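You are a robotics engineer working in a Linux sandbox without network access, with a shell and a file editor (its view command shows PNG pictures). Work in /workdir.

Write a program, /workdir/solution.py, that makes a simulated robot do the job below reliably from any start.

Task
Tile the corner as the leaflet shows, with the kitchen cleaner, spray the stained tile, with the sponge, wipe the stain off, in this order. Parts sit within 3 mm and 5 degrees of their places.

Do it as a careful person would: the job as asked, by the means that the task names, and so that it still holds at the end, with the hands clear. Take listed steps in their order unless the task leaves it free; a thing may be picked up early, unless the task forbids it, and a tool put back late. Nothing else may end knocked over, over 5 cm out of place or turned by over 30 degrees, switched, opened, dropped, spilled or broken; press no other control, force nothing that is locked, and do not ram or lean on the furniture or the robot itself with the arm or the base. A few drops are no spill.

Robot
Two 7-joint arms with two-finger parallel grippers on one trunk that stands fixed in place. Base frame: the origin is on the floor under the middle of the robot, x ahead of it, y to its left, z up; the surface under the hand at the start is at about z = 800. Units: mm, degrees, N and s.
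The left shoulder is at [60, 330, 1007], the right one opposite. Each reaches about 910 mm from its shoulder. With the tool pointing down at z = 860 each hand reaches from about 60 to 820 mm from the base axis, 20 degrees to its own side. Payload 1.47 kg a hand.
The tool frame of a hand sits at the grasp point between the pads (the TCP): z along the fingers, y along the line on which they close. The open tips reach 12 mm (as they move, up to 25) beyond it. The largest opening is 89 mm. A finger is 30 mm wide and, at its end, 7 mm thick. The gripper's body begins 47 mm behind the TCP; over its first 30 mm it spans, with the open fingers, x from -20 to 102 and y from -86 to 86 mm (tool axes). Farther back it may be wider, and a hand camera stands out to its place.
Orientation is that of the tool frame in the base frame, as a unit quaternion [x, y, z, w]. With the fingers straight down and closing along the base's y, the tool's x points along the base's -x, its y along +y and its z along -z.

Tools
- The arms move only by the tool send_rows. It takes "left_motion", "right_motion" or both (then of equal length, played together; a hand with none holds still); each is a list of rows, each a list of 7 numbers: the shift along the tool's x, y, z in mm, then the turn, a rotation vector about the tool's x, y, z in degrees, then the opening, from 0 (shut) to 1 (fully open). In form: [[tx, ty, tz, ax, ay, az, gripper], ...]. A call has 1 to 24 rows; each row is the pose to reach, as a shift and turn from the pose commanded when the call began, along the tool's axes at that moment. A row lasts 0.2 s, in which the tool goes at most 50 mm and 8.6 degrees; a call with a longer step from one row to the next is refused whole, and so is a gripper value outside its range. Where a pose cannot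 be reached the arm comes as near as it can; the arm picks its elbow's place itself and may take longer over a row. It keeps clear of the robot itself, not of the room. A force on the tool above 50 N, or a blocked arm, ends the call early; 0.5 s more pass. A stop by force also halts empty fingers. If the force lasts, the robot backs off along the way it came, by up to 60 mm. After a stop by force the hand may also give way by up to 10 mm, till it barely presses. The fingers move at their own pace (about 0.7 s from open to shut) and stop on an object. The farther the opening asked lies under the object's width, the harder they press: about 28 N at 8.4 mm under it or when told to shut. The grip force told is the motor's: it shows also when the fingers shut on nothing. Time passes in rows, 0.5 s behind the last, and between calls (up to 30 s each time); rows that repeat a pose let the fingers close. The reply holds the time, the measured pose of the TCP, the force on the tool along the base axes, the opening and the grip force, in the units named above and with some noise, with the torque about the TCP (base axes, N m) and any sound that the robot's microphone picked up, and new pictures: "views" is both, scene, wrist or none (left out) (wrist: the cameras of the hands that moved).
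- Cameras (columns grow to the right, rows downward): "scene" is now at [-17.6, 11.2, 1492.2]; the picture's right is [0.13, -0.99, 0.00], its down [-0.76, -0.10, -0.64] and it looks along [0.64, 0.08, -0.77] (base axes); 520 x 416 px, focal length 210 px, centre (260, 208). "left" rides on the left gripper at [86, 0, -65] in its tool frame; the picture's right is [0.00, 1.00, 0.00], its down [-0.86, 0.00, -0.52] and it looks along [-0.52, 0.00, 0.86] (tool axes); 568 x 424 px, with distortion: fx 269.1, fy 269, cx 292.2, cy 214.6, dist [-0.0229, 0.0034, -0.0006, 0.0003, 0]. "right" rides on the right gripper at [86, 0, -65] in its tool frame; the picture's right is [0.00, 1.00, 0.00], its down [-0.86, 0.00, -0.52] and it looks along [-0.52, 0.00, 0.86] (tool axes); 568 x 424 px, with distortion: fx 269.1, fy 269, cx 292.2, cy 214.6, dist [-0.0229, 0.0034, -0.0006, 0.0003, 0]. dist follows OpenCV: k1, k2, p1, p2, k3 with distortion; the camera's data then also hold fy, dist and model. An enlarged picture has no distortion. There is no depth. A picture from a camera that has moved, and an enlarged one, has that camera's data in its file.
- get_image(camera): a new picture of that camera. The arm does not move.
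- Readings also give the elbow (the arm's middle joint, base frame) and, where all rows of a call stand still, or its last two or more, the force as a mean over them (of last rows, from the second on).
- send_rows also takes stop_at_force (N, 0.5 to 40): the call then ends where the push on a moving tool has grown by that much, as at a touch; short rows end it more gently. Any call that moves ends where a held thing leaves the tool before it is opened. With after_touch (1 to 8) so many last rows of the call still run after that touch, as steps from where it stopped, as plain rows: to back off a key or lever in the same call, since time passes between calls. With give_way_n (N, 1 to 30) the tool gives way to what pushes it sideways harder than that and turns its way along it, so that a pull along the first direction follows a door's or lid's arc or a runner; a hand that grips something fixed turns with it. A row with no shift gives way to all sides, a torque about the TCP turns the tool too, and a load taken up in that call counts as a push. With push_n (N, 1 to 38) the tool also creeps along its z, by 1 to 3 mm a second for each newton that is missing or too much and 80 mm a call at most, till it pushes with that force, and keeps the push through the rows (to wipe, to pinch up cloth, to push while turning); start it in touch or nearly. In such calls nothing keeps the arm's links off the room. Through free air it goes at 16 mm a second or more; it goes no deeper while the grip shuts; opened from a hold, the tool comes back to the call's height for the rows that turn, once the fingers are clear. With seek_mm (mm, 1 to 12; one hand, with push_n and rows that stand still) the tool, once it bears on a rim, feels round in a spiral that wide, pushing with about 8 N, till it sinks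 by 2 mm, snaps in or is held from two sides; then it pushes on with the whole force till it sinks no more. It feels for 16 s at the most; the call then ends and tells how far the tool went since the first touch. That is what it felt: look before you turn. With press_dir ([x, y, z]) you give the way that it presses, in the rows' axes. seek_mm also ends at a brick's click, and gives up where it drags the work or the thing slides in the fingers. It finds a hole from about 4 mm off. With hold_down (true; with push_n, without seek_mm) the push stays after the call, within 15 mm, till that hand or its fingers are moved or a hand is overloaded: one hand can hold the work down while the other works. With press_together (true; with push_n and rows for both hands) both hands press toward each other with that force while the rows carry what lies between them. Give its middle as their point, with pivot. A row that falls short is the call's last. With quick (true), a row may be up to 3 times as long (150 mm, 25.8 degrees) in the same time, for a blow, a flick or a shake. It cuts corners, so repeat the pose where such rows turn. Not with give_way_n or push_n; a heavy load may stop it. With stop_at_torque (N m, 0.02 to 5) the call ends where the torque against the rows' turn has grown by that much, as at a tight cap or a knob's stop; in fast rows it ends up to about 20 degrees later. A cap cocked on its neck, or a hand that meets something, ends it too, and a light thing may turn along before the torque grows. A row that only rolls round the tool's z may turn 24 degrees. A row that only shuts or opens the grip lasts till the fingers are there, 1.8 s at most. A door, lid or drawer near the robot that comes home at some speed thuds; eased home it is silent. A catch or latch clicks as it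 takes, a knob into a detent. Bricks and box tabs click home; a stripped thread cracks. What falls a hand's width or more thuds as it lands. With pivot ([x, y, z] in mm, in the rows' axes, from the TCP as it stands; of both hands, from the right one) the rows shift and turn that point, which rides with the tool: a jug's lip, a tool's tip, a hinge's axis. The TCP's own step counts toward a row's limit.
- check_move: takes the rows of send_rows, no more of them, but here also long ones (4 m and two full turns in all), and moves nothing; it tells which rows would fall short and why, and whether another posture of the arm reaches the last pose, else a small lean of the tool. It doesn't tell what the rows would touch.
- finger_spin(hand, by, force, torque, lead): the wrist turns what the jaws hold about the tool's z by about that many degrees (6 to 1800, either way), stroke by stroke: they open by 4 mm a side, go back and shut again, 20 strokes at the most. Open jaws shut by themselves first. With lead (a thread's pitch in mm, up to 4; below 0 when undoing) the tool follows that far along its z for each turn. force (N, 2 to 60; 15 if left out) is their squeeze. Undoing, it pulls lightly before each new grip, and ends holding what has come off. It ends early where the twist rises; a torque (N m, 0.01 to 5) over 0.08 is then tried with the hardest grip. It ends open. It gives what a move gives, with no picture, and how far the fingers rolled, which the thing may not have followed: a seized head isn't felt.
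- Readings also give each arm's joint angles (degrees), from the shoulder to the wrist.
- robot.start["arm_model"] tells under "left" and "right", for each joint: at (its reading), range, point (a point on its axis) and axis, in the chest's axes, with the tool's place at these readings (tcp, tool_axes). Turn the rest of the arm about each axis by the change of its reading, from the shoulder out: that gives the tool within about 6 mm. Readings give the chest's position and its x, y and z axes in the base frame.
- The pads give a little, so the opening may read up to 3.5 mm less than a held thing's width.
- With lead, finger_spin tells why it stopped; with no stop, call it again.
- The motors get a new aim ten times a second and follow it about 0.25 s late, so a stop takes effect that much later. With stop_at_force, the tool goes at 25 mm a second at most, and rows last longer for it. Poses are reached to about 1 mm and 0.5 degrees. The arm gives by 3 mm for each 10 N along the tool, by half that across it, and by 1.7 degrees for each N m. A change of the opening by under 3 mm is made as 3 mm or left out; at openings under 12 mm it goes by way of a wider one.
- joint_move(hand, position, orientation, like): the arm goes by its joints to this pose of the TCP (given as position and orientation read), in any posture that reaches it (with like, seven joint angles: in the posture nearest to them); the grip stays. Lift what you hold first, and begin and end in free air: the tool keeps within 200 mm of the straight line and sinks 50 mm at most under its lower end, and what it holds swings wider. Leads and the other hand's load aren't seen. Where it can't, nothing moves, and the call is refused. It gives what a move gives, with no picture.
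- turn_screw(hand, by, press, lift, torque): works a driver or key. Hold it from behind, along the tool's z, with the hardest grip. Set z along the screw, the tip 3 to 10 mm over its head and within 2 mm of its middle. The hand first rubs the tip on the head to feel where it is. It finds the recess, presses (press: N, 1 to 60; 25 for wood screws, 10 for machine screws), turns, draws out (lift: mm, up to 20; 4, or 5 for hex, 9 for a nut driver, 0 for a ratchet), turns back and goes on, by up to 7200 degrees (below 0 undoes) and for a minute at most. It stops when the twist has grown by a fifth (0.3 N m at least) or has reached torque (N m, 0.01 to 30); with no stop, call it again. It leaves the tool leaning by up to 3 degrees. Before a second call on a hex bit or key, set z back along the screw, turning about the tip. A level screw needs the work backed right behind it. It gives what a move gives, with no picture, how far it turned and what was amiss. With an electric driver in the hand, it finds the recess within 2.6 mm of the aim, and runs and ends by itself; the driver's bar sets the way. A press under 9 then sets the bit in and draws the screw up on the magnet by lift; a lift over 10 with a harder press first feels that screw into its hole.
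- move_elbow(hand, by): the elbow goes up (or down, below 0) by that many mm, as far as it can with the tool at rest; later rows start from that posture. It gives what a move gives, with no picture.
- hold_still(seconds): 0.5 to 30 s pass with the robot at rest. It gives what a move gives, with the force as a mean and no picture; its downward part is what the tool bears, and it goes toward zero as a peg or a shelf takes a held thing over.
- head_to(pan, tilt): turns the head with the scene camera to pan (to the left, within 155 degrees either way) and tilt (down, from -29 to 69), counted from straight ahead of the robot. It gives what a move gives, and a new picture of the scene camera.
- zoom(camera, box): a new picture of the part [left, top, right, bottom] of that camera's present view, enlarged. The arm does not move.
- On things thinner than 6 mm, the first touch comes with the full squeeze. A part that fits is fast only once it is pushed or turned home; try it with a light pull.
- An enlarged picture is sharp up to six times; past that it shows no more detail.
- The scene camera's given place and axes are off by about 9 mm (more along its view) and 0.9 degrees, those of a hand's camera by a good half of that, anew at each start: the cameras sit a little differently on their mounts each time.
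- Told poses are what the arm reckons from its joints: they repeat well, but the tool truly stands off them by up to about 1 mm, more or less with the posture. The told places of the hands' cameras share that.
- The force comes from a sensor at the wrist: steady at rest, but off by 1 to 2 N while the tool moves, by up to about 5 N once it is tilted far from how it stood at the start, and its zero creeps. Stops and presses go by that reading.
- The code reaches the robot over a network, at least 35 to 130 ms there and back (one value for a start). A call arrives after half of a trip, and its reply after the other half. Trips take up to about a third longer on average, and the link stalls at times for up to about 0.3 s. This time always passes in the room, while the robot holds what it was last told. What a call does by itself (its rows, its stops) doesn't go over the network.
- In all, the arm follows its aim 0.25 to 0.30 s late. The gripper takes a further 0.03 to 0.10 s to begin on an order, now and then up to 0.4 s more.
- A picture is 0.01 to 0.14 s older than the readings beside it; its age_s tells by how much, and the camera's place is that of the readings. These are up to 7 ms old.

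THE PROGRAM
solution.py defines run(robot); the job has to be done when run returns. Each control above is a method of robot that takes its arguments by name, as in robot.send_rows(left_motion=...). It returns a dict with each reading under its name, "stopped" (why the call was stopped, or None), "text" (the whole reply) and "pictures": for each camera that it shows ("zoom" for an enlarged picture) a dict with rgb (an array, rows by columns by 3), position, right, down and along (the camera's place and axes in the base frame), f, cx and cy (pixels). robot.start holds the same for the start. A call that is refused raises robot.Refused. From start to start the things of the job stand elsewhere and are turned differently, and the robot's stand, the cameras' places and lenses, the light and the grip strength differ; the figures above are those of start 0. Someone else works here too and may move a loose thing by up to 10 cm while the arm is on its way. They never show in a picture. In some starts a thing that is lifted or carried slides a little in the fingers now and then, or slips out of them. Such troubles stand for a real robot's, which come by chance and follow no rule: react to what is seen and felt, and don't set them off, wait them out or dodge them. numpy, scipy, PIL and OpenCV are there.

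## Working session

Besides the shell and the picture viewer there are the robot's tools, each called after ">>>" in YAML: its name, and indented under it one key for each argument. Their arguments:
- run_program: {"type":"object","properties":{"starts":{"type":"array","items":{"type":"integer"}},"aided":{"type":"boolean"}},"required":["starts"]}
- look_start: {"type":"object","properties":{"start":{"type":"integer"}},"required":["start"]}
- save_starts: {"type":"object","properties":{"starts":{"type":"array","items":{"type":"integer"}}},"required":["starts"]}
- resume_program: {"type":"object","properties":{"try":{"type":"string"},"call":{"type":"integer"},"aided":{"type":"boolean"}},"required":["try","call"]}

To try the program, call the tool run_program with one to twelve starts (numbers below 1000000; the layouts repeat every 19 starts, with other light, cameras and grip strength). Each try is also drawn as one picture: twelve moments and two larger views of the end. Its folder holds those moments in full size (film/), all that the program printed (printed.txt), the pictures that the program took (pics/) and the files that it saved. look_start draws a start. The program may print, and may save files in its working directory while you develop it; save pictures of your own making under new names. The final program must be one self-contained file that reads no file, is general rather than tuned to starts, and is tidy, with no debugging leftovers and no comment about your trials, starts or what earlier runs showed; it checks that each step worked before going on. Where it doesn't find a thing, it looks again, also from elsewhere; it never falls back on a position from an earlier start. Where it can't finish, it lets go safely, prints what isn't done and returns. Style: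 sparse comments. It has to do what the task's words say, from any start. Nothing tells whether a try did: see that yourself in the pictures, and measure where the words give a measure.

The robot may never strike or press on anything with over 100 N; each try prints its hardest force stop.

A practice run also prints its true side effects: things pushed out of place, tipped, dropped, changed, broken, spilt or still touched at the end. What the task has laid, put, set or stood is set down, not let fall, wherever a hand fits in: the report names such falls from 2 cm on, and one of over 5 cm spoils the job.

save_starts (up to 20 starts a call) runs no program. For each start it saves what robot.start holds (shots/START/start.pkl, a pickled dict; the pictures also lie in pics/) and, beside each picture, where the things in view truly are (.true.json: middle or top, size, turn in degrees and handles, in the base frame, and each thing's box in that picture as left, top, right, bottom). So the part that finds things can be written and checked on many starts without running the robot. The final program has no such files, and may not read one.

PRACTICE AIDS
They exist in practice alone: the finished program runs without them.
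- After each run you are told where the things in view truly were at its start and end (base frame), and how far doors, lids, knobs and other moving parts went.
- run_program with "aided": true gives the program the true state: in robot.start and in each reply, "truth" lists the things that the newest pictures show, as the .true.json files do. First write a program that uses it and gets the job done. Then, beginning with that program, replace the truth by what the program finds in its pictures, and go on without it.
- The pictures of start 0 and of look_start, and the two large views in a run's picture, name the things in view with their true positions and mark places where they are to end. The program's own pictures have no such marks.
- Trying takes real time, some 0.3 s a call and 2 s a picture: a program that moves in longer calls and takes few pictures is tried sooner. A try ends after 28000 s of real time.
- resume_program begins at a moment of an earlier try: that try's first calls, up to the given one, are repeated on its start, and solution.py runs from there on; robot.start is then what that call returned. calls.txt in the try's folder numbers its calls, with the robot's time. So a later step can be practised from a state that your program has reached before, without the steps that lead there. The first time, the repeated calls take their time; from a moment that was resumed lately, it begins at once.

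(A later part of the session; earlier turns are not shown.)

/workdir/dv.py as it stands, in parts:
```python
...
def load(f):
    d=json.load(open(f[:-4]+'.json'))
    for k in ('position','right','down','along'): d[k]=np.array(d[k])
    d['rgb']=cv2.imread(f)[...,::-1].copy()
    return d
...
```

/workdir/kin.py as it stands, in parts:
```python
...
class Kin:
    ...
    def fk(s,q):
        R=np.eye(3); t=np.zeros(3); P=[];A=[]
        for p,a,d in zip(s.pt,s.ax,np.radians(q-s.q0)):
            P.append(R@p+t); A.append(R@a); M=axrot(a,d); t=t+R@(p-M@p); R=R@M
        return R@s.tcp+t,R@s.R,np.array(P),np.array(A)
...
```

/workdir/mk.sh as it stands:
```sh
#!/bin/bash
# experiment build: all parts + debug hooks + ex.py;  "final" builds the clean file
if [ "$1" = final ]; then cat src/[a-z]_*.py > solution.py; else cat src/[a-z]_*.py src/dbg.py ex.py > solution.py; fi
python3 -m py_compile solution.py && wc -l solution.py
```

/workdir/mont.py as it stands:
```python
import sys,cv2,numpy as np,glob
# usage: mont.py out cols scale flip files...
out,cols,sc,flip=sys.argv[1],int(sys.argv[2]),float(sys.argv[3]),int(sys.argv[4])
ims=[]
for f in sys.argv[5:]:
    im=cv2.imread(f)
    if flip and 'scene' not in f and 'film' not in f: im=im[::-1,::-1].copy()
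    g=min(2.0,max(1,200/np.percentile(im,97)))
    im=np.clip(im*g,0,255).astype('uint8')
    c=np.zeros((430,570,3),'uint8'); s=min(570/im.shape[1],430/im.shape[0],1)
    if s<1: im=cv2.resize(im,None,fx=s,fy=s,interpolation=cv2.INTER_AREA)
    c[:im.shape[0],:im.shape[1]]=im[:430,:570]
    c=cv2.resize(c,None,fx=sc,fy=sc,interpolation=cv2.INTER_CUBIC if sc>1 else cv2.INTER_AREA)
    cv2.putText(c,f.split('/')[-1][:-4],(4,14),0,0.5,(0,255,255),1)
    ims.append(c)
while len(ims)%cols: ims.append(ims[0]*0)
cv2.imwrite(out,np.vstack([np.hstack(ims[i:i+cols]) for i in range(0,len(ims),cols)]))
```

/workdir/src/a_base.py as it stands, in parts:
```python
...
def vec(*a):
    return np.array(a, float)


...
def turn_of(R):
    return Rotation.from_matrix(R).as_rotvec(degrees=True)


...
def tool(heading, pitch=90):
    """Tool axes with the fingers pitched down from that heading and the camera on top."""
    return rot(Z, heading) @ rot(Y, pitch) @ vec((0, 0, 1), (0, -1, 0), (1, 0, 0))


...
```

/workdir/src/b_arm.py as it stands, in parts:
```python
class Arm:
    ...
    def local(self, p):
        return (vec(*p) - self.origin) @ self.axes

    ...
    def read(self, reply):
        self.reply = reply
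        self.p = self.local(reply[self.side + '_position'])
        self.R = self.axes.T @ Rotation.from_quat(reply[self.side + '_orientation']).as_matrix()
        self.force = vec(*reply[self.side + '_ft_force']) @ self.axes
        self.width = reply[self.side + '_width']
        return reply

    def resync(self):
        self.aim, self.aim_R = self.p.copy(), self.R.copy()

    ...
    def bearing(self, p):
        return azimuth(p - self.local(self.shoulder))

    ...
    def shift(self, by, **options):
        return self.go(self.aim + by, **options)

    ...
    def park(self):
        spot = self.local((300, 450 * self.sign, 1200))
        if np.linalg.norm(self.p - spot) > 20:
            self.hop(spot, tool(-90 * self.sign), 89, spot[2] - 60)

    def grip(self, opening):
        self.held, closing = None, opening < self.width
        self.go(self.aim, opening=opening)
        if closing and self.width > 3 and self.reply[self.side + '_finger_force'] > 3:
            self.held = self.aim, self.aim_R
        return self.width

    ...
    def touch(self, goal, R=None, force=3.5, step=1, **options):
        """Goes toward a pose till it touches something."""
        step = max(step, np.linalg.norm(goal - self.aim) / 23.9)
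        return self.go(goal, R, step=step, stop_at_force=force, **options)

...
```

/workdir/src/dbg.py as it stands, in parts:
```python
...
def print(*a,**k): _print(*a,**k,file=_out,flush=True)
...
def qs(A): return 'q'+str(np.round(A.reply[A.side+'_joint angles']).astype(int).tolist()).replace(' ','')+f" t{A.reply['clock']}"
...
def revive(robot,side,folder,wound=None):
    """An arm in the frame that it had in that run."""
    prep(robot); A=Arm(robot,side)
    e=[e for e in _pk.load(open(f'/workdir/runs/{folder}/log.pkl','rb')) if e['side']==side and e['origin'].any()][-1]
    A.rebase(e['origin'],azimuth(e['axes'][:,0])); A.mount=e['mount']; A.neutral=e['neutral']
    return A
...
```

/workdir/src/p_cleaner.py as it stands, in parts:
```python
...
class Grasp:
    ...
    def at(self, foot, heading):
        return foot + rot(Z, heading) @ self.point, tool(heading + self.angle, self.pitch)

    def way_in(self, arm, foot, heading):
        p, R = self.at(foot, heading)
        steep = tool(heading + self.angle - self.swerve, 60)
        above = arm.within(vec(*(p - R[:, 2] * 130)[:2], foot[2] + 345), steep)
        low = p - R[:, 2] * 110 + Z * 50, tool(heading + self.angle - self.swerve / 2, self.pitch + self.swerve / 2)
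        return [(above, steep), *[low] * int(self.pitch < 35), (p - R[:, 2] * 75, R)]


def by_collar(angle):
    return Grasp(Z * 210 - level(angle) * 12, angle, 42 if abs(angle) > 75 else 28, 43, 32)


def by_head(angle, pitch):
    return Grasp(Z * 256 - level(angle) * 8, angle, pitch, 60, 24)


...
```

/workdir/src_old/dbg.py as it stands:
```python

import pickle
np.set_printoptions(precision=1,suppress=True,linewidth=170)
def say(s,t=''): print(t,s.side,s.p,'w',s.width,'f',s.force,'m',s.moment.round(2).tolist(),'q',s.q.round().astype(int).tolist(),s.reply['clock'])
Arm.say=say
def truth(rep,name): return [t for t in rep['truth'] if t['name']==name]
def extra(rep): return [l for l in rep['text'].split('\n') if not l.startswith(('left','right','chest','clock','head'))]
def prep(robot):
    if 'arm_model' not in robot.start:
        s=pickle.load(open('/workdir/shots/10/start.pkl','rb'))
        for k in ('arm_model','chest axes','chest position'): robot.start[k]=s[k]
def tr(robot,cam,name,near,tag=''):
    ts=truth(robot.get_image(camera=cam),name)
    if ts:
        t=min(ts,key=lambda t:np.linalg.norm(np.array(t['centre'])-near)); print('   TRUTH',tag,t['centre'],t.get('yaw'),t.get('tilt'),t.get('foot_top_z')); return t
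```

>>> resume_program:
  try: "059_start115"
  call: 461
  aided: true

```text
start 115: the program ran to its end; ended at 891 s after 10 calls; force stops 0; side effects: none; picture: runs/060_start115/film.png
truly, at the start (base frame, mm): white floor tile middle [285.0, 285.0, 824.0], turned 0.0 degrees; white floor tile middle [258.0, 155.0, 824.0], turned -90.0 degrees; white floor tile middle [258.0, -139.0, 824.0], turned -90.0 degrees; white floor tile middle [258.0, -286.0, 824.0], turned -90.0 degrees; grey floor tile middle [432.0, 265.0, 824.0], turned 0.0 degrees; grey floor tile middle [432.0, 335.0, 824.0], turned 0.0 degrees; grey floor tile middle [258.0, 8.0, 824.0], turned -90.0 degrees; skirting tile middle [479.0, -286.0, 863.0], turned -90.0 degrees; stained tile middle [335.0, -286.0, 863.0], turned -90.0 degrees; skirting tile middle [383.0, -286.0, 863.0], turned -90.0 degrees; skirting tile middle [431.0, -286.0, 863.0], turned -90.0 degrees; kitchen cleaner middle [810.0, -401.0, 935.0], turned -3.0 degrees; sponge middle [621.0, -326.0, 816.0]; corner panel middle [406.0, 10.0, 873.0], turned -90.0 degrees; tiling board middle [355.0, -10.0, 816.0], turned -90.0 degrees; tiling leaflet middle [420.0, -625.0, 933.0], turned -110.0 degrees
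truly, at the end (base frame, mm): white floor tile middle [400.0, 103.0, 840.0], turned 180.0 degrees; white floor tile middle [400.0, 161.0, 840.0], turned 180.0 degrees; white floor tile middle [400.0, -71.0, 840.0], turned 0.0 degrees; white floor tile middle [400.0, -129.0, 840.0], turned 0.0 degrees; grey floor tile middle [400.0, 16.0, 840.0], turned -90.0 degrees; grey floor tile middle [439.0, 16.0, 840.0], turned -90.0 degrees; grey floor tile middle [361.0, 16.0, 840.0], turned -90.0 degrees; skirting tile middle [400.0, -165.0, 873.0], turned 180.0 degrees; stained tile middle [465.0, 16.0, 873.0], turned -90.0 degrees; skirting tile middle [465.0, 132.0, 873.0], turned -90.0 degrees; skirting tile middle [465.0, -100.0, 873.0], turned -90.0 degrees; kitchen cleaner middle [210.0, 58.0, 983.0], turned 170.0 degrees; kitchen cleaner trigger middle [300.0, 42.0, 1017.0], turned to -0.0 degrees (shut 0.0, open 20.0); corner panel middle [406.0, 10.0, 873.0], turned -90.0 degrees; tiling board middle [355.0, -10.0, 816.0], turned -90.0 degrees; measuring jug middle [675.0, 150.0, 872.0], turned 110.0 degrees
truly, parts that move: blue nozzle turns from 0 (shut) to 90 (open) degrees: 0 at the start, 0 to 0 on the way, 0 at the end; blue trigger turns from 0 (shut) to 30 (open) degrees: -0 at the start, -0 to -0 on the way, -0 at the end; left double base unit door turns from 0 (shut) to 108 (open) degrees: 0 at the start, 0 to 0 on the way, 0 at the end; kitchen cleaner trigger turns from 0 (shut) to 20 (open) degrees: -0 at the start, -0 to 20 on the way, -0 at the end; soap dispenser pump slides from 0 (shut) to 13 (open) mm: -0 at the start, -0 to -0 on the way, -0 at the end
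```

```bash
cd /workdir; cat runs/060_start115/dbg.txt; ls runs/060_start115/pics runs/060_start115/film | head -30
```

```text
start dp [0. 0. 0.] dR [0. 0. 0.] w 80.0 0.2 F [-0.6  0.9 -0.2] M [0.04, 0.01, 0.19] | R [-218.1   47.3  153.8] [ 6.3  0.6 -5.6] False q[24,-13,-29,141,56,100,-83] t874.1
False
in dp [-0.5 -0.3 -0.1] dR [-0.1 -0.2  0.1] w 80.0 0.0 F [-0.4  0.6 -0.5] M [0.01, 0.03, 0.18] | R [-218.1   47.2  153.8] [ 5.9  0.7 -5.7] False q[30,-18,-19,150,67,87,-82] t878.6
shut dp [-1.6  0.5  0.2] dR [-0.2  1.  -0.2] w 53.1 21.0 F [-5.1  1.8  0.3] M [-0.12, 0.47, 0.09] | R [-217.    46.1  151.8] [10.8 -0.3 -6.5] True q[30,-18,-19,150,67,88,-81] t880.4
open dp [-1.6  0.6 -0.1] dR [-0.1  0.9  0. ] w 75.5 0.0 F [-0.8  0.6 -0.3] M [0.07, 0.0, 0.2] | R [-218.2   47.2  154.1] [ 5.9  0.8 -5.9] False q[30,-18,-19,150,67,88,-81] t881.8
shut dp [-2.8  1.4  0.6] dR [-0.3  1.6 -0.3] w 53.1 21.0 F [-4.1  2.5  0.1] M [-0.1, 0.34, 0.17] | R [-217.4   46.5  152.5] [ 9.6 -1.4 -6.3] True q[29,-18,-19,150,67,88,-81] t883.4
open dp [-1.7  0.4  0. ] dR [-0.1  1.1 -0.1] w 75.5 0.1 F [-0.4  0.7  0.1] M [0.06, 0.01, 0.13] | R [-218.2   47.4  153.9] [ 5.8  0.8 -5.7] False q[30,-18,-19,150,67,88,-81] t884.4
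shut dp [-3.   1.3  0.5] dR [-0.1  1.6 -0.2] w 53.1 20.5 F [-4.7  1.5  1.2] M [0.21, 0.39, 0.28] | R [-217.7   46.6  152. ] [10.  -0.4 -7.1] True q[29,-18,-19,150,67,88,-80] t885.9
open dp [-3.5  2.2  0.8] dR [-0.2  2.1 -0.1] w 75.2 0.0 F [-0.1  0.7 -1.4] M [0.04, -0.03, 0.23] | R [-218.3   47.4  154.3] [ 5.2  0.7 -4.8] False q[29,-18,-19,150,67,89,-80] t887.9
shut dp [-4.3  2.2  1.6] dR [-0.3  2.5 -0.4] w 53.1 20.6 F [-4.4  2.7 -0.1] M [0.07, 0.34, 0.28] | R [-217.    45.6  151.2] [ 9.8 -1.3 -6.4] True q[29,-18,-19,150,67,89,-80] t889.4
open dp [-3.6  1.9  1.5] dR [-0.1  2.2 -0.3] w 75.2 0.0 F [ 0.3  0.3 -2.3] M [0.06, -0.07, 0.24] | R [-218.1   47.2  154.6] [ 5.2  1.  -3.7] False q[29,-18,-19,150,67,89,-80] t890.9
runs/060_start115/film:
00_0s.png
01_38s.png
02_75s.png
03_102s.png
04_150s.png
05_211s.png
06_299s.png
07_419s.png
08_579s.png
09_677s.png
10_798s.png
11_891s.png

runs/060_start115/pics:
526_left.json
526_left.png
```

```bash
cd /workdir; cat > ex.py <<'E'
def run(robot):
    A=revive(robot,'right','059_start132'); print(A.p,qs(A))
    def jm(p,R,like):
        try:
            r=A.read(robot.joint_move(hand='right',position=(A.origin+A.axes@p).tolist(),orientation=Rotation.from_matrix(A.axes@R).as_quat().tolist(),like=like))
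            print('jm',like,A.p-p,turn_of(A.R.T@R),qs(A),r['stopped'],r['text'][:160].replace('\n',' '))
        except robot.Refused as e: print('refused',like,e)
        A.resync()
    A.shift(Z*60); print(A.p,qs(A))
    foot=vec(-7,74,10); b=A.bearing(foot); print(b)
    jm(A.aim,A.aim_R,[b,-30,0,120,0,70,0])
    jm(A.aim,A.aim_R,[b,-30,0,120,0,70,0])
    for h in (-46,111,25):
        p,R=by_head(0,60).way_in(A,foot,h)[0]
        jm(p+Z*40,R,[b,-20,0,110,0,80,b-h])
    R=tool(25,15); 
    jm(vec(-150,20,330),R,[b,-30,10,150,-110,40,140])
    jm(vec(-150,20,330),tool(10,35),[b,-30,10,140,-60,40,100])
    A.park(); print(qs(A))
    jm(A.aim,A.aim_R,[0,-30,0,120,0,90,-90])
E
./mk.sh
```

```text
1383 solution.py
```

>>> resume_program:
  try: "059_start132"
  call: 437
  aided: true

```text
start 132: the program ran to its end; ended at 833 s after 10 calls; force stops 0; side effects: none; picture: runs/061_start132/film.png
truly, at the start (base frame, mm): white floor tile middle [335.0, 235.0, 824.0], turned 0.0 degrees; white floor tile middle [308.0, 105.0, 824.0], turned -90.0 degrees; white floor tile middle [308.0, -189.0, 824.0], turned -90.0 degrees; white floor tile middle [308.0, -336.0, 824.0], turned -90.0 degrees; grey floor tile middle [482.0, 215.0, 824.0], turned 0.0 degrees; grey floor tile middle [482.0, 285.0, 824.0], turned 0.0 degrees; grey floor tile middle [308.0, -42.0, 824.0], turned -90.0 degrees; skirting tile middle [529.0, -336.0, 863.0], turned -90.0 degrees; stained tile middle [385.0, -336.0, 863.0], turned -90.0 degrees; skirting tile middle [433.0, -336.0, 863.0], turned -90.0 degrees; skirting tile middle [481.0, -336.0, 863.0], turned -90.0 degrees; kitchen cleaner middle [819.0, -416.0, 935.0], turned -82.0 degrees; sponge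 middle [664.0, -371.0, 816.0]; corner panel middle [456.0, -40.0, 873.0], turned -90.0 degrees; tiling board middle [405.0, -60.0, 816.0], turned -90.0 degrees; blue nozzle middle [778.0, -27.0, 1068.0], turned to 0.0 degrees (shut 0.0, open 90.0)
truly, at the end (base frame, mm): white floor tile middle [450.0, 53.0, 840.0], turned 180.0 degrees; white floor tile middle [450.0, 111.0, 840.0], turned 180.0 degrees; white floor tile middle [450.0, -121.0, 840.0], turned 0.0 degrees; white floor tile middle [450.0, -179.0, 840.0], turned 0.0 degrees; grey floor tile middle [450.0, -34.0, 840.0], turned -90.0 degrees; grey floor tile middle [489.0, -34.0, 840.0], turned -90.0 degrees; grey floor tile middle [412.0, -34.0, 840.0], turned -90.0 degrees; skirting tile middle [450.0, -215.0, 873.0], turned 180.0 degrees; stained tile middle [514.0, -34.0, 873.0], turned -90.0 degrees; skirting tile middle [515.0, 81.0, 873.0], turned -90.0 degrees; skirting tile middle [515.0, -150.0, 873.0], turned -90.0 degrees; kitchen cleaner middle [445.0, 40.0, 980.0], turned -155.0 degrees; sponge middle [664.0, -371.0, 816.0]; tiling leaflet middle [469.0, -675.0, 933.0], turned -110.0 degrees
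truly, parts that move: blue nozzle turns from 0 (shut) to 90 (open) degrees: 0 at the start, 0 to 0 on the way, 0 at the end; left double base unit door turns from 0 (shut) to 108 (open) degrees: 0 at the start, 0 to 0 on the way, 0 at the end; kitchen cleaner trigger turns from 0 (shut) to 20 (open) degrees: -0 at the start, -0 to -0 on the way, -0 at the end; soap dispenser pump slides from 0 (shut) to 13 (open) mm: -0 at the start, -0 to -0 on the way, -0 at the end
```

```bash
cd /workdir; cat runs/061_start132/dbg.txt
```

```text
[-56.7 -54.5 340.3] q[148,45,-149,124,60,84,-75] t812.7
[-56.2 -55.5 399.4] q[146,41,-150,113,58,90,-70] t813.8
43.93004955644896
jm [np.float64(43.93004955644896), -30, 0, 120, 0, 70, 0] [-0.1 -0.2 -0.1] [ 0.2 -0.  -0.1] q[53,-36,-19,118,12,62,-37] t817.2 None clock: 817.2 left_position: [299.6, 448.6, 1200.7] left_orientation: [-0.707, 0.707, -0.001, 0.004] left_ft_force: [-0.3, 0.3, 0.1] left_moment: [-0.04, -0.05, 
jm [np.float64(43.93004955644896), -30, 0, 120, 0, 70, 0] [ 0.2 -0.   0.2] [-0.1 -0.1 -0. ] q[53,-36,-19,118,12,62,-37] t818.0 None clock: 818.0 left_position: [299.5, 448.5, 1200.7] left_orientation: [-0.707, 0.707, -0.001, 0.004] left_ft_force: [-0.4, 0.2, 0.3] left_moment: [-0.02, -0.06, 
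refused [np.float64(43.93004955644896), -20, 0, 110, 0, 80, np.float64(89.93004955644895)] it found no way there; nothing moved
jm [np.float64(43.93004955644896), -20, 0, 110, 0, 80, np.float64(-67.06995044355105)] [ 0.4 -0.1 -0.6] [ 0.   0.1 -0.2] q[14,9,9,68,29,100,-82] t819.8 None clock: 819.8 left_position: [299.7, 448.5, 1200.7] left_orientation: [-0.707, 0.707, -0.001, 0.004] left_ft_force: [-0.2, -0.2, 0.2] left_moment: [0.03, -0.04, 
jm [np.float64(43.93004955644896), -20, 0, 110, 0, 80, np.float64(18.930049556448957)] [-0.2 -0.2 -0.2] [ 0.2 -0.1  0.1] q[44,-20,7,104,-11,68,28] t822.8 None clock: 822.8 left_position: [299.5, 448.4, 1200.7] left_orientation: [-0.707, 0.707, -0.001, 0.004] left_ft_force: [-0.2, 0.2, 0.3] left_moment: [-0.02, -0.04, 
jm [np.float64(43.93004955644896), -30, 10, 150, -110, 40, 140] [-0.5 -0.1 -1.1] [ 0.1 -0.1 -0.1] q[72,-51,-2,154,-83,45,94] t825.0 None clock: 825.0 left_position: [299.6, 448.4, 1200.7] left_orientation: [-0.707, 0.707, -0.001, 0.004] left_ft_force: [-0.4, 0.0, 0.3] left_moment: [0.0, -0.07, 0.
jm [np.float64(43.93004955644896), -30, 10, 140, -60, 40, 100] [-0.1  0.  -0.3] [-0.2 -0.   0.2] q[68,-38,6,137,-51,62,80] t826.5 None clock: 826.5 left_position: [299.6, 448.6, 1200.7] left_orientation: [-0.707, 0.707, -0.001, 0.004] left_ft_force: [-0.3, 0.1, 0.3] left_moment: [0.0, -0.05, -0
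q[93,-72,-26,100,-43,142,-42] t830.5
jm [0, -30, 0, 120, 0, 90, -90] [-0.2 -0.2 -0.2] [ 0.1 -0.2  0.1] q[-2,-35,-14,108,-8,106,-106] t833.4 None clock: 833.4 left_position: [299.5, 448.5, 1200.7] left_orientation: [-0.707, 0.707, -0.001, 0.004] left_ft_force: [-0.3, -0.1, 0.4] left_moment: [0.03, -0.04, 
```

```bash
cd /workdir; grep -n " 7[6-9][0-9]\.[0-9] s" runs/059_start126/calls.txt | tr '\n' '|'; ls runs/059_start126/film runs/059_start126/pics | tail -32 | tr '\n' ' '; cat runs/059_start126/printed.txt | tail -5; python3 - <<'E'
import pickle,numpy as np
from kin import *
np.set_printoptions(precision=0,suppress=True,linewidth=150)
K=Kin(pickle.load(open('shots/10/start.pkl','rb')),'right')
for c,side,q,tag in pickle.load(open('runs/059_start126/q.pkl','rb')):
    if side=='right' and 760<c<790:
        t,R,P,A=K.fk(np.array(q)); print(c,np.round(q).astype(int),tag,'tcp',t.round(),'elb',P[3].round())
E
```

```text
414:414 760.6 s send_rows|415:415 761.9 s send_rows|416:416 763.0 s send_rows|417:417 768.6 s send_rows|418:418 773.0 s send_rows|419:419 774.2 s send_rows|420:420 777.8 s send_rows|421:421 778.9 s send_rows|422:422 780.9 s send_rows|423:423 783.1 s send_rows|424:424 784.9 s send_rows|425:425 785.0 s get_image|426:426 787.0 s send_rows|427:427 787.1 s get_image|428:428 792.5 s send_rows|429:429 792.5 s get_image|430:430 794.6 s send_rows|431:431 794.6 s get_image|432:432 798.9 s send_rows|433:433 799.0 s get_image|345_right.json 345_right.png 373_right.json 373_right.png 402_right.json 402_right.png 429_right.json 429_right.png 456_right.json 456_right.png 458_right.json 458_right.png 461_right.json 461_right.png 463_right.json 463_right.png 477_right.json 477_right.png 479_right.json 479_right.png 482_right.json 482_right.png 484_right.json 484_right.png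 486_right.json 486_right.png 488_right.json 488_right.png 490_right.json 490_right.png 492_right.json 492_right.png 760.6 [  8  25 -20  96  60  24 -66] take_cleaner tcp [ 769. -431. 1007.] elb [ 228. -325. 1253.]
761.9 [  8  25 -20  96  61  24 -66] take_cleaner tcp [ 769. -430. 1007.] elb [ 228. -325. 1253.]
763.0 [  9  24 -21  96  58  25 -63] take_cleaner tcp [ 769. -429. 1023.] elb [ 224. -324. 1255.]
768.6 [ 19 -24  -4 127  -4  29   4] carry_cleaner tcp [ 556. -202. 1185.] elb [  -8. -357. 1296.]
773.0 [ 15 -31  36 136 -15  30  46] carry_cleaner tcp [ 381.   36. 1115.] elb [ -59. -329. 1280.]
774.2 [ 13 -31  38 139 -17  26  49] set_cleaner tcp [ 382.   34. 1084.] elb [ -58. -323. 1280.]
777.8 [ 10 -30  41 142 -18  22  51] set_cleaner tcp [ 382.   35. 1065.] elb [ -57. -317. 1280.]
778.9 [ 10 -30  41 142 -18  22  51] set_cleaner tcp [ 382.   35. 1064.] elb [ -57. -316. 1281.]
780.9 [ 22 -41  34 142 -11  35  46] set_cleaner tcp [ 328.   18. 1113.] elb [ -97. -362. 1258.]
783.1 [ 27 -33  27 116  -3  70  35] set_cleaner tcp [ 289.    5. 1199.] elb [ -59. -365. 1278.]
784.9 [ 33 -48  24 134  -2  56  32] sight_cleaner tcp [ 267.  -16. 1176.] elb [-107. -413. 1239.]
787.0 [ 60 -47 -22 134   5  56 -34] sight_cleaner tcp [ 351.  -91. 1175.] elb [ -13. -498. 1241.]
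```

```bash
cd /workdir; cat > ex.py <<'E'
def run(robot):
    A=revive(robot,'right','059_start126'); A.opening=0; print(A.p,qs(A))
    def say(t):
        r=robot.get_image(camera='scene'); ts=[x for x in r['truth'] if 'kitchen cleaner'==x['name']]
        print(t,A.p,A.width,A.force,A.reply['right_moment'],[(A.local(x['centre']),x.get('yaw'),x.get('tilt'),x.get('foot_top_z')) for x in ts])
    say('start'); robot.get_image(camera='right')
    robot.zoom(camera='scene',box=[190,80,370,260])
    g=by_collar(-95); p,R=g.at(vec(-6,24.3,10),113)
    print(A.touch(p-Z*12,force=6),p); say('down'); robot.get_image(camera='right')
    A.grip(43); say('open'); robot.get_image(camera='right')
    for i in range(3):
        A.shift(-A.aim_R[:,2]*20,step=12); say('back')
    robot.get_image(camera='right')
E
./mk.sh
```

```text
1376 solution.py
```

>>> resume_program:
  try: "059_start126"
  call: 419
  aided: true

```text
start 126: the program ran to its end; ended at 783 s after 16 calls; force stops 0; side effects: kitchen spray trigger is still touched; picture: runs/062_start126/film.png
truly, at the start (base frame, mm): white floor tile middle [285.0, 285.0, 824.0], turned 0.0 degrees; white floor tile middle [258.0, 155.0, 824.0], turned -90.0 degrees; white floor tile middle [258.0, -139.0, 824.0], turned -90.0 degrees; white floor tile middle [258.0, -286.0, 824.0], turned -90.0 degrees; grey floor tile middle [432.0, 265.0, 824.0], turned 0.0 degrees; grey floor tile middle [432.0, 335.0, 824.0], turned 0.0 degrees; grey floor tile middle [258.0, 8.0, 824.0], turned -90.0 degrees; skirting tile middle [479.0, -286.0, 863.0], turned -90.0 degrees; stained tile middle [335.0, -286.0, 863.0], turned -90.0 degrees; skirting tile middle [383.0, -286.0, 863.0], turned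 -90.0 degrees; skirting tile middle [431.0, -286.0, 863.0], turned -90.0 degrees; kitchen cleaner middle [778.0, -427.0, 935.0], turned -76.0 degrees; sponge middle [617.0, -307.0, 816.0]; corner panel middle [406.0, 10.0, 873.0], turned -90.0 degrees; tiling board middle [355.0, -10.0, 816.0], turned -90.0 degrees; spray head middle [721.0, -28.0, 945.0], turned -97.0 degrees
truly, at the end (base frame, mm): white floor tile middle [400.0, 103.0, 840.0], turned -180.0 degrees; white floor tile middle [400.0, 161.0, 840.0], turned -180.0 degrees; white floor tile middle [401.0, -71.0, 840.0], turned 0.0 degrees; white floor tile middle [400.0, -129.0, 840.0], turned 0.0 degrees; grey floor tile middle [400.0, 16.0, 840.0], turned -90.0 degrees; grey floor tile middle [439.0, 16.0, 840.0], turned -90.0 degrees; grey floor tile middle [362.0, 16.0, 840.0], turned -90.0 degrees; skirting tile middle [400.0, -165.0, 873.0], turned 180.0 degrees; stained tile middle [465.0, 16.0, 873.0], turned -90.0 degrees; skirting tile middle [465.0, 131.0, 873.0], turned -90.0 degrees; skirting tile middle [465.0, -100.0, 873.0], turned -90.0 degrees; kitchen cleaner middle [350.0, 28.0, 1019.0], turned -56.0 degrees; sponge middle [617.0, -307.0, 816.0]; corner panel middle [406.0, 10.0, 873.0], turned -90.0 degrees; tiling board middle [355.0, -10.0, 816.0], turned -90.0 degrees; spray head middle [721.0, -28.0, 945.0], turned -97.0 degrees
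truly, parts that move: blue trigger turns from 0 (shut) to 30 (open) degrees: -0 at the start, -0 to -0 on the way, -0 at the end; left double base unit door turns from 0 (shut) to 108 (open) degrees: 0 at the start, 0 to 0 on the way, 0 at the end; top drawer slides from 0 (shut) to 475 (open) mm: 0 at the start, 0 to 0 on the way, 0 at the end; second drawer slides from 0 (shut) to 475 (open) mm: 0 at the start, 0 to 0 on the way, 0 at the end; kitchen cleaner trigger turns from 0 (shut) to 20 (open) degrees: -0 at the start, -0 to -0 on the way, -0 at the end; soap dispenser pump slides from 0 (shut) to 13 (open) mm: -0 at the start, -0 to -0 on the way, -0 at the end
```

```bash
cd /workdir; cat runs/062_start126/dbg.txt; ls runs/062_start126/pics/*.png; python3 mont.py v/a.png 3 0.9 0 $(ls runs/062_start126/pics/*_right.png) $(ls runs/062_start126/pics/*zoom*.png) $(ls runs/062_start126/pics/*_scene.png | tail -1)
```

```text
[-18.6  18.8 249.6] q[13,-31,38,139,-17,26,49] t774.2
start [-18.6  18.8 249.6] 33.2 [ 0.3 -0.5 -7.5] [0.11, 0.15, -0.01] [(array([-10.2,  22.4, 166.4]), -56.0, 4, [864.0, 1138.0])]
True [-17.4  20.6 220. ]
down [-18.   20.4 230.4] 33.2 [ 1.3 -0.4 -5. ] [0.15, 0.05, -0.01] [(array([ -9.2,  23.4, 146.4]), -56.0, 4, [844.0, 1118.0])]
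open [-17.7  20.5 230.1] 42.1 [ 0.8 -0.7 -2.2] [0.18, 0.13, -0.01] [(array([-10.2,  26.4, 146.4]), -56.0, 5, [843.0, 1119.0])]
back [-31.6  15.6 241.5] 42.1 [ 0.6 -0.3 -7.8] [0.13, 0.14, -0.03] [(array([-22.2,  22.4, 158.4]), -56.0, 4, [854.0, 1131.0])]
back [-45.6  10.8 254.8] 42.1 [ 0.8 -0.4 -7.6] [0.08, 0.18, -0.01] [(array([-36.2,  17.4, 171.4]), -56.0, 4, [867.0, 1144.0])]
back [-59.6   6.1 268.7] 42.1 [ 0.8 -0.6 -7.6] [0.11, 0.18, -0.01] [(array([-50.2,  12.4, 184.4]), -56.0, 4, [881.0, 1157.0])]
runs/062_start126/pics/473_scene.png
runs/062_start126/pics/474_right.png
runs/062_start126/pics/475_zoom.png
runs/062_start126/pics/477_scene.png
runs/062_start126/pics/478_right.png
runs/062_start126/pics/480_scene.png
runs/062_start126/pics/481_right.png
runs/062_start126/pics/483_scene.png
runs/062_start126/pics/485_scene.png
runs/062_start126/pics/487_scene.png
runs/062_start126/pics/488_right.png
```

View /workdir/v/a.png

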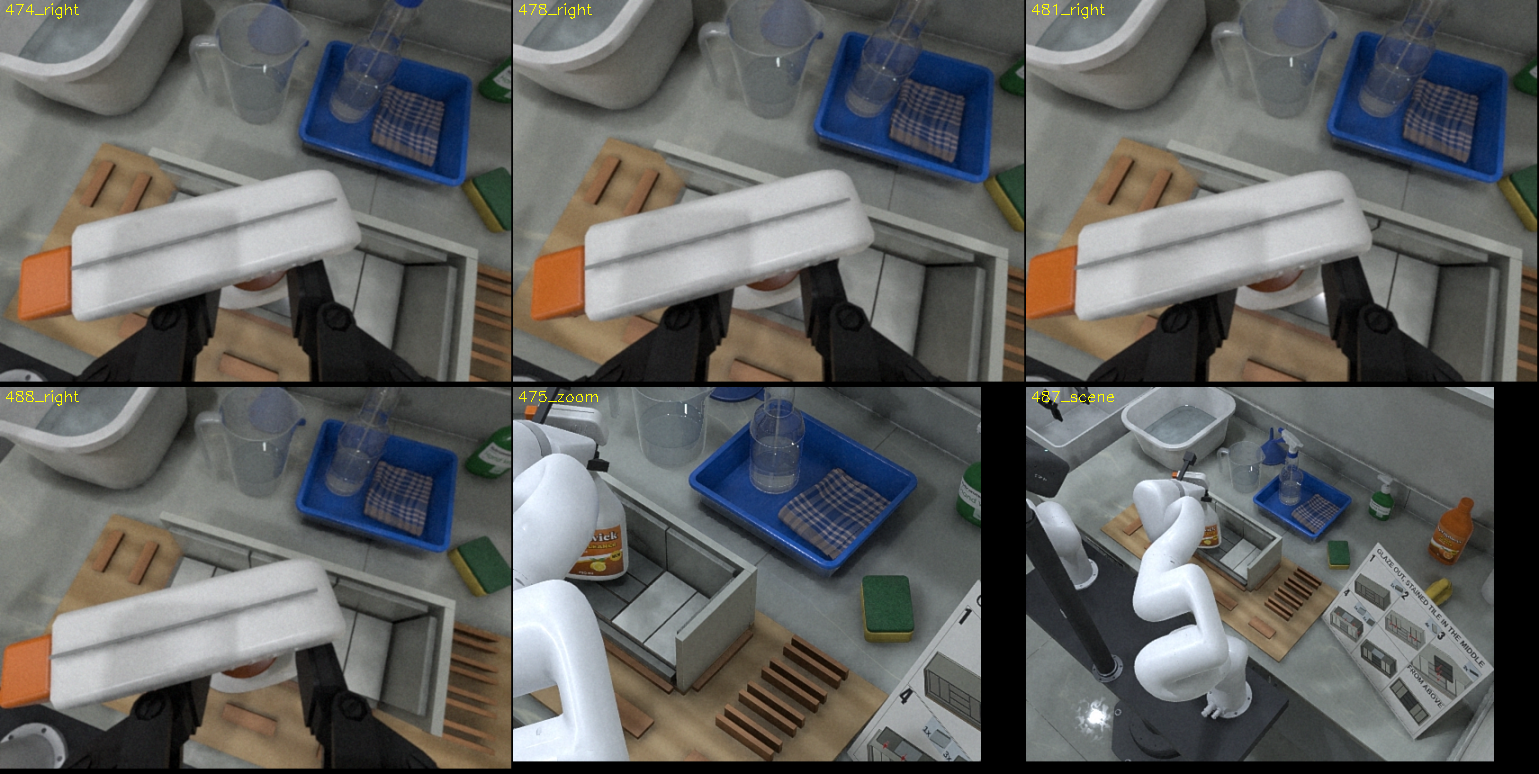

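```bash
cd /workdir; cat off.py lay.py | head -60; cat src/d_panel.py | head -110
```

```text
import pickle,time,types,sys,glob
src=''.join(open(f'/workdir/src/{f}').read() for f in sorted(__import__('os').listdir('/workdir/src')) if f[1]=='_' and f[0]<'m')
exec(src)
np.set_printoptions(precision=2,suppress=True,linewidth=170)
def fake(side):
    a=Arm.__new__(Arm); a.side=side; a.origin=np.zeros(3); a.axes=np.eye(3); a.mount=np.zeros(6); a.neutral=np.zeros(3); return a
def mkview(a,l):
    a.p=a.local(l['p']); a.R=a.axes.T@l['R']; a.width=l['width']; return View(a,l['pic'])
RUNS=['029_start10','028_start16','029_start0','029_start2']
def log(r): return pickle.load(open(f'/workdir/runs/{r}/log.pkl','rb'))
def tr(L,name): return [t for l in L if l.get('truth') for t in l['truth'] if t['name']==name]
def calibrated(r,side,L=None):
    L=L or log(r); a=fake(side)
    V=[mkview(a,l) for l in L if l['side']==side and l['tag']=='calib']
    s,o,y=spot_panel(V[:1],835); o,y,q=fit_panel(a,V[:1],o,y,(8,4)); o,y,q=fit_panel(a,V,o,y,(12,8,4,2,1.5))
    a.origin=o; a.axes=rot(Z,y)
    v=mkview(a,[l for l in L if l['side']==side and l['tag']=='calib'][0])
    a.neutral=np.nanmedian(v.sample(grid(np.zeros(3),0,(50,160),4)),(0,1))
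    return a
def glob_(a,p): return a.origin+a.axes@p
def view_of(e):
    a=fake(e['side']); a.sign=1 if e['side']=='left' else -1; a.origin=e['origin']; a.axes=e['axes']; a.mount=e['mount']; a.neutral=e['neutral']; a.p=e['p']; a.R=e['R']; a.width=e['width']; return View(a,e['pic'])
import json,glob,numpy as np
LAY={}
for n in range(19):
    T={}
    for f in glob.glob(f'/workdir/shots/{n}/pics/*.true.json'):
        j=json.load(open(f))
        for t in (j if isinstance(j,list) else j['things']): T[t['name']]=t
    LAY[n]=T
# The panel's frame: origin in the middle of its floor, x toward the back wall.
PITCH, RIB, BACK, SIDE, WALL_TOP = 116, 5, 69.2, -185, 101
WALLS = vec([(BACK - 2, SIDE - 14, -20), (BACK + 14, 188, WALL_TOP + 2)], [(-72, SIDE - 14, -20), (BACK, SIDE + 2, WALL_TOP + 2)])
RIBS = PITCH * vec(*[[(-.5, y, 0), (.5, y, 0)] for y in (-1, -.5, .5, 1, 1.5)],
                   *[[(x, -.5, 0), (x, .5, 0)] for x in (-1 / 6, 1 / 6)], [(-.5, -1.5, 0), (-.5, 1.5, 0)]) + Z * RIB / 3


def rib_points(spacing):
    points, along = [], []
    for a, b in RIBS:
        length = np.linalg.norm(b - a)
        for s in np.arange(6, length - 5, spacing):
            points.append(a + (b - a) * s / length)
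            along.append(unit(b - a))
    return vec(*points), vec(*along)


def spot_panel(view, centre, half):
    """Searches the view for the pattern of the dark ribs: how well it matches, its middle and its yaw."""
    points, along = rib_points(4)
    best = -1, None, None
    for yaw, height in product(range(-15, 16, 3), (-10, 0, 10)):
        table = grid(centre + Z * height, yaw, half, 2)
        light, score = view.sample(table)[..., 0], 0
        for i in (0, 1):
            lines = np.nan_to_num(np.minimum(np.roll(light, 3, i), np.roll(light, -3, i)) - light, nan=0.02).clip(0, 0.15)
            pattern = np.zeros((61, 177), 'f4')
            pattern[tuple(np.round(points[along[:, i] == 0, :2] / 2 + (30, 88)).astype(int).T)] = 1
            score = score + cv2.filter2D(cv2.GaussianBlur(lines, (0, 0), 1), -1, pattern / pattern.sum() - 1 / pattern.size)
        at = np.unravel_index(score.argmax(), score.shape)
        if score[at] > best[0]:
            best = score[at], table[at], yaw
    return best


def fit_panel(arm, views, origin, yaw, reaches, give=0.05):
    """Fits the panel's pose and the error of the camera's mount to the ribs; also tells the share of them found."""
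    points, along = rib_points(7)
    across = np.cross(Z, along)
    state, floor = np.r_[origin, yaw, arm.mount], origin[2]
    for reach in reaches:
        origin, turn, seen = state[:3], rot(Z, state[3]), []
        for view in views:
            placed = origin + points @ turn.T
            scale = view.scale(placed)
            offsets = np.linspace(-1, 1, 41) * np.maximum(reach * scale, 2)[:, None]
            line = placed, along @ turn.T, across @ turn.T
            _, uv, n = view.profiles(*line, offsets)
            half = sum(abs(((view.project(placed + d) - uv) * n).sum(1)) for d in (across @ turn.T, Z * RIB / 2))[:, None]
            light = np.exp([view.profiles(*line, offsets + d)[0][..., 0] for d in (-half - 1, -half + 1, half - 1, half + 1)])
            at, height = peaks((light[0] - light[1] - light[2] + light[3]) / np.fmax.reduce(light, (0, 2))[:, None], offsets)
            ok = (height > 0.12) & ~blocked(points, (view.eye - origin) @ turn, WALLS)
            seen.append((view, points[ok], (uv + at[:, None] * n)[ok], n[ok] / scale[ok, None]))

        def edges(s):
            arm.mount = s[4:]
            return np.concatenate([((view.project(s[:3] + p @ rot(Z, s[3]).T) - uv) * n).sum(1) for view, p, uv, n in seen])

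        def misfit(s):
            return np.r_[softened(edges(s), max(reach / 8, 0.4)), (s[2] - floor) / give, s[4:] / (3, 3, 4, 0.4, 0.4, 0.4)]

        state = optimize.least_squares(misfit, state).x
    return state[:3], state[3], (abs(edges(state)) < 0.7).sum() / len(views) / len(points)


def register(arm, origin, yaw):
    """Looks at the empty panel from several sides, touches its floor and makes it the arm's work frame, if it is there."""
    def view_from(heading, pitch, distance, side):
        target = origin + level(yaw + 90) * side * arm.sign
        return arm.look_from(*gaze(target, tool(yaw - heading * arm.sign, pitch), distance), height=origin[2] + 130)

    arm.mount = np.zeros(6)
    views = [view_from(180, 90, 300, 40)]
    origin, yaw, share = fit_panel(arm, views, *spot_panel(views[0], origin, (120, 240))[1:], (12, 6, 3), give=30)
    for reach in (25, 4):
        floor = share > 0.6 and arm.probe(origin + level(yaw + 90) * 87 * arm.sign, arm.aim_R, reach, reach)
        if not floor:
            return False
        origin = vec(*origin[:2], floor)
    origin, yaw, _ = fit_panel(arm, views, origin, yaw, (12, 6, 3))
    for stance in ((180, 75, 240, 130), (165, 75, 240, -70), (90, 90, 240, -10), (90, 65, 240, 80), (20, 60, 240, 110)):
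        views.append(view_from(*stance))
        origin, yaw, _ = fit_panel(arm, views, origin, yaw, (14, 9, 5, 3))
    origin, yaw, share = fit_panel(arm, views, origin, yaw, (2, 1.5))
    if share < 0.5 or np.linalg.norm(arm.mount[:3]) > 20:
        arm.mount = np.zeros(6)
        return False
    arm.neutral = np.nanmedian(views[0].sample(grid(origin, yaw, (50, 160), 4)), (0, 1))
    arm.rebase(origin, yaw)
    return True


def find_panel(arm, first=None):
    if first and register(arm, *first):
        return
    for x, y in ((400, 100), (400, -80), (400, 220), (520, 60), (300, 60)):
        view = arm.look_from(vec(x, y, 1150), tool(-170 * arm.sign, 85), height=1150)
        score, origin, yaw = spot_panel(view, vec(x + 50, y, 835), (300, 450))
        if score > 0.05 and register(arm, vec(*origin[:2], 835), yaw):
            return
    raise Trouble('the corner panel was not found')
```

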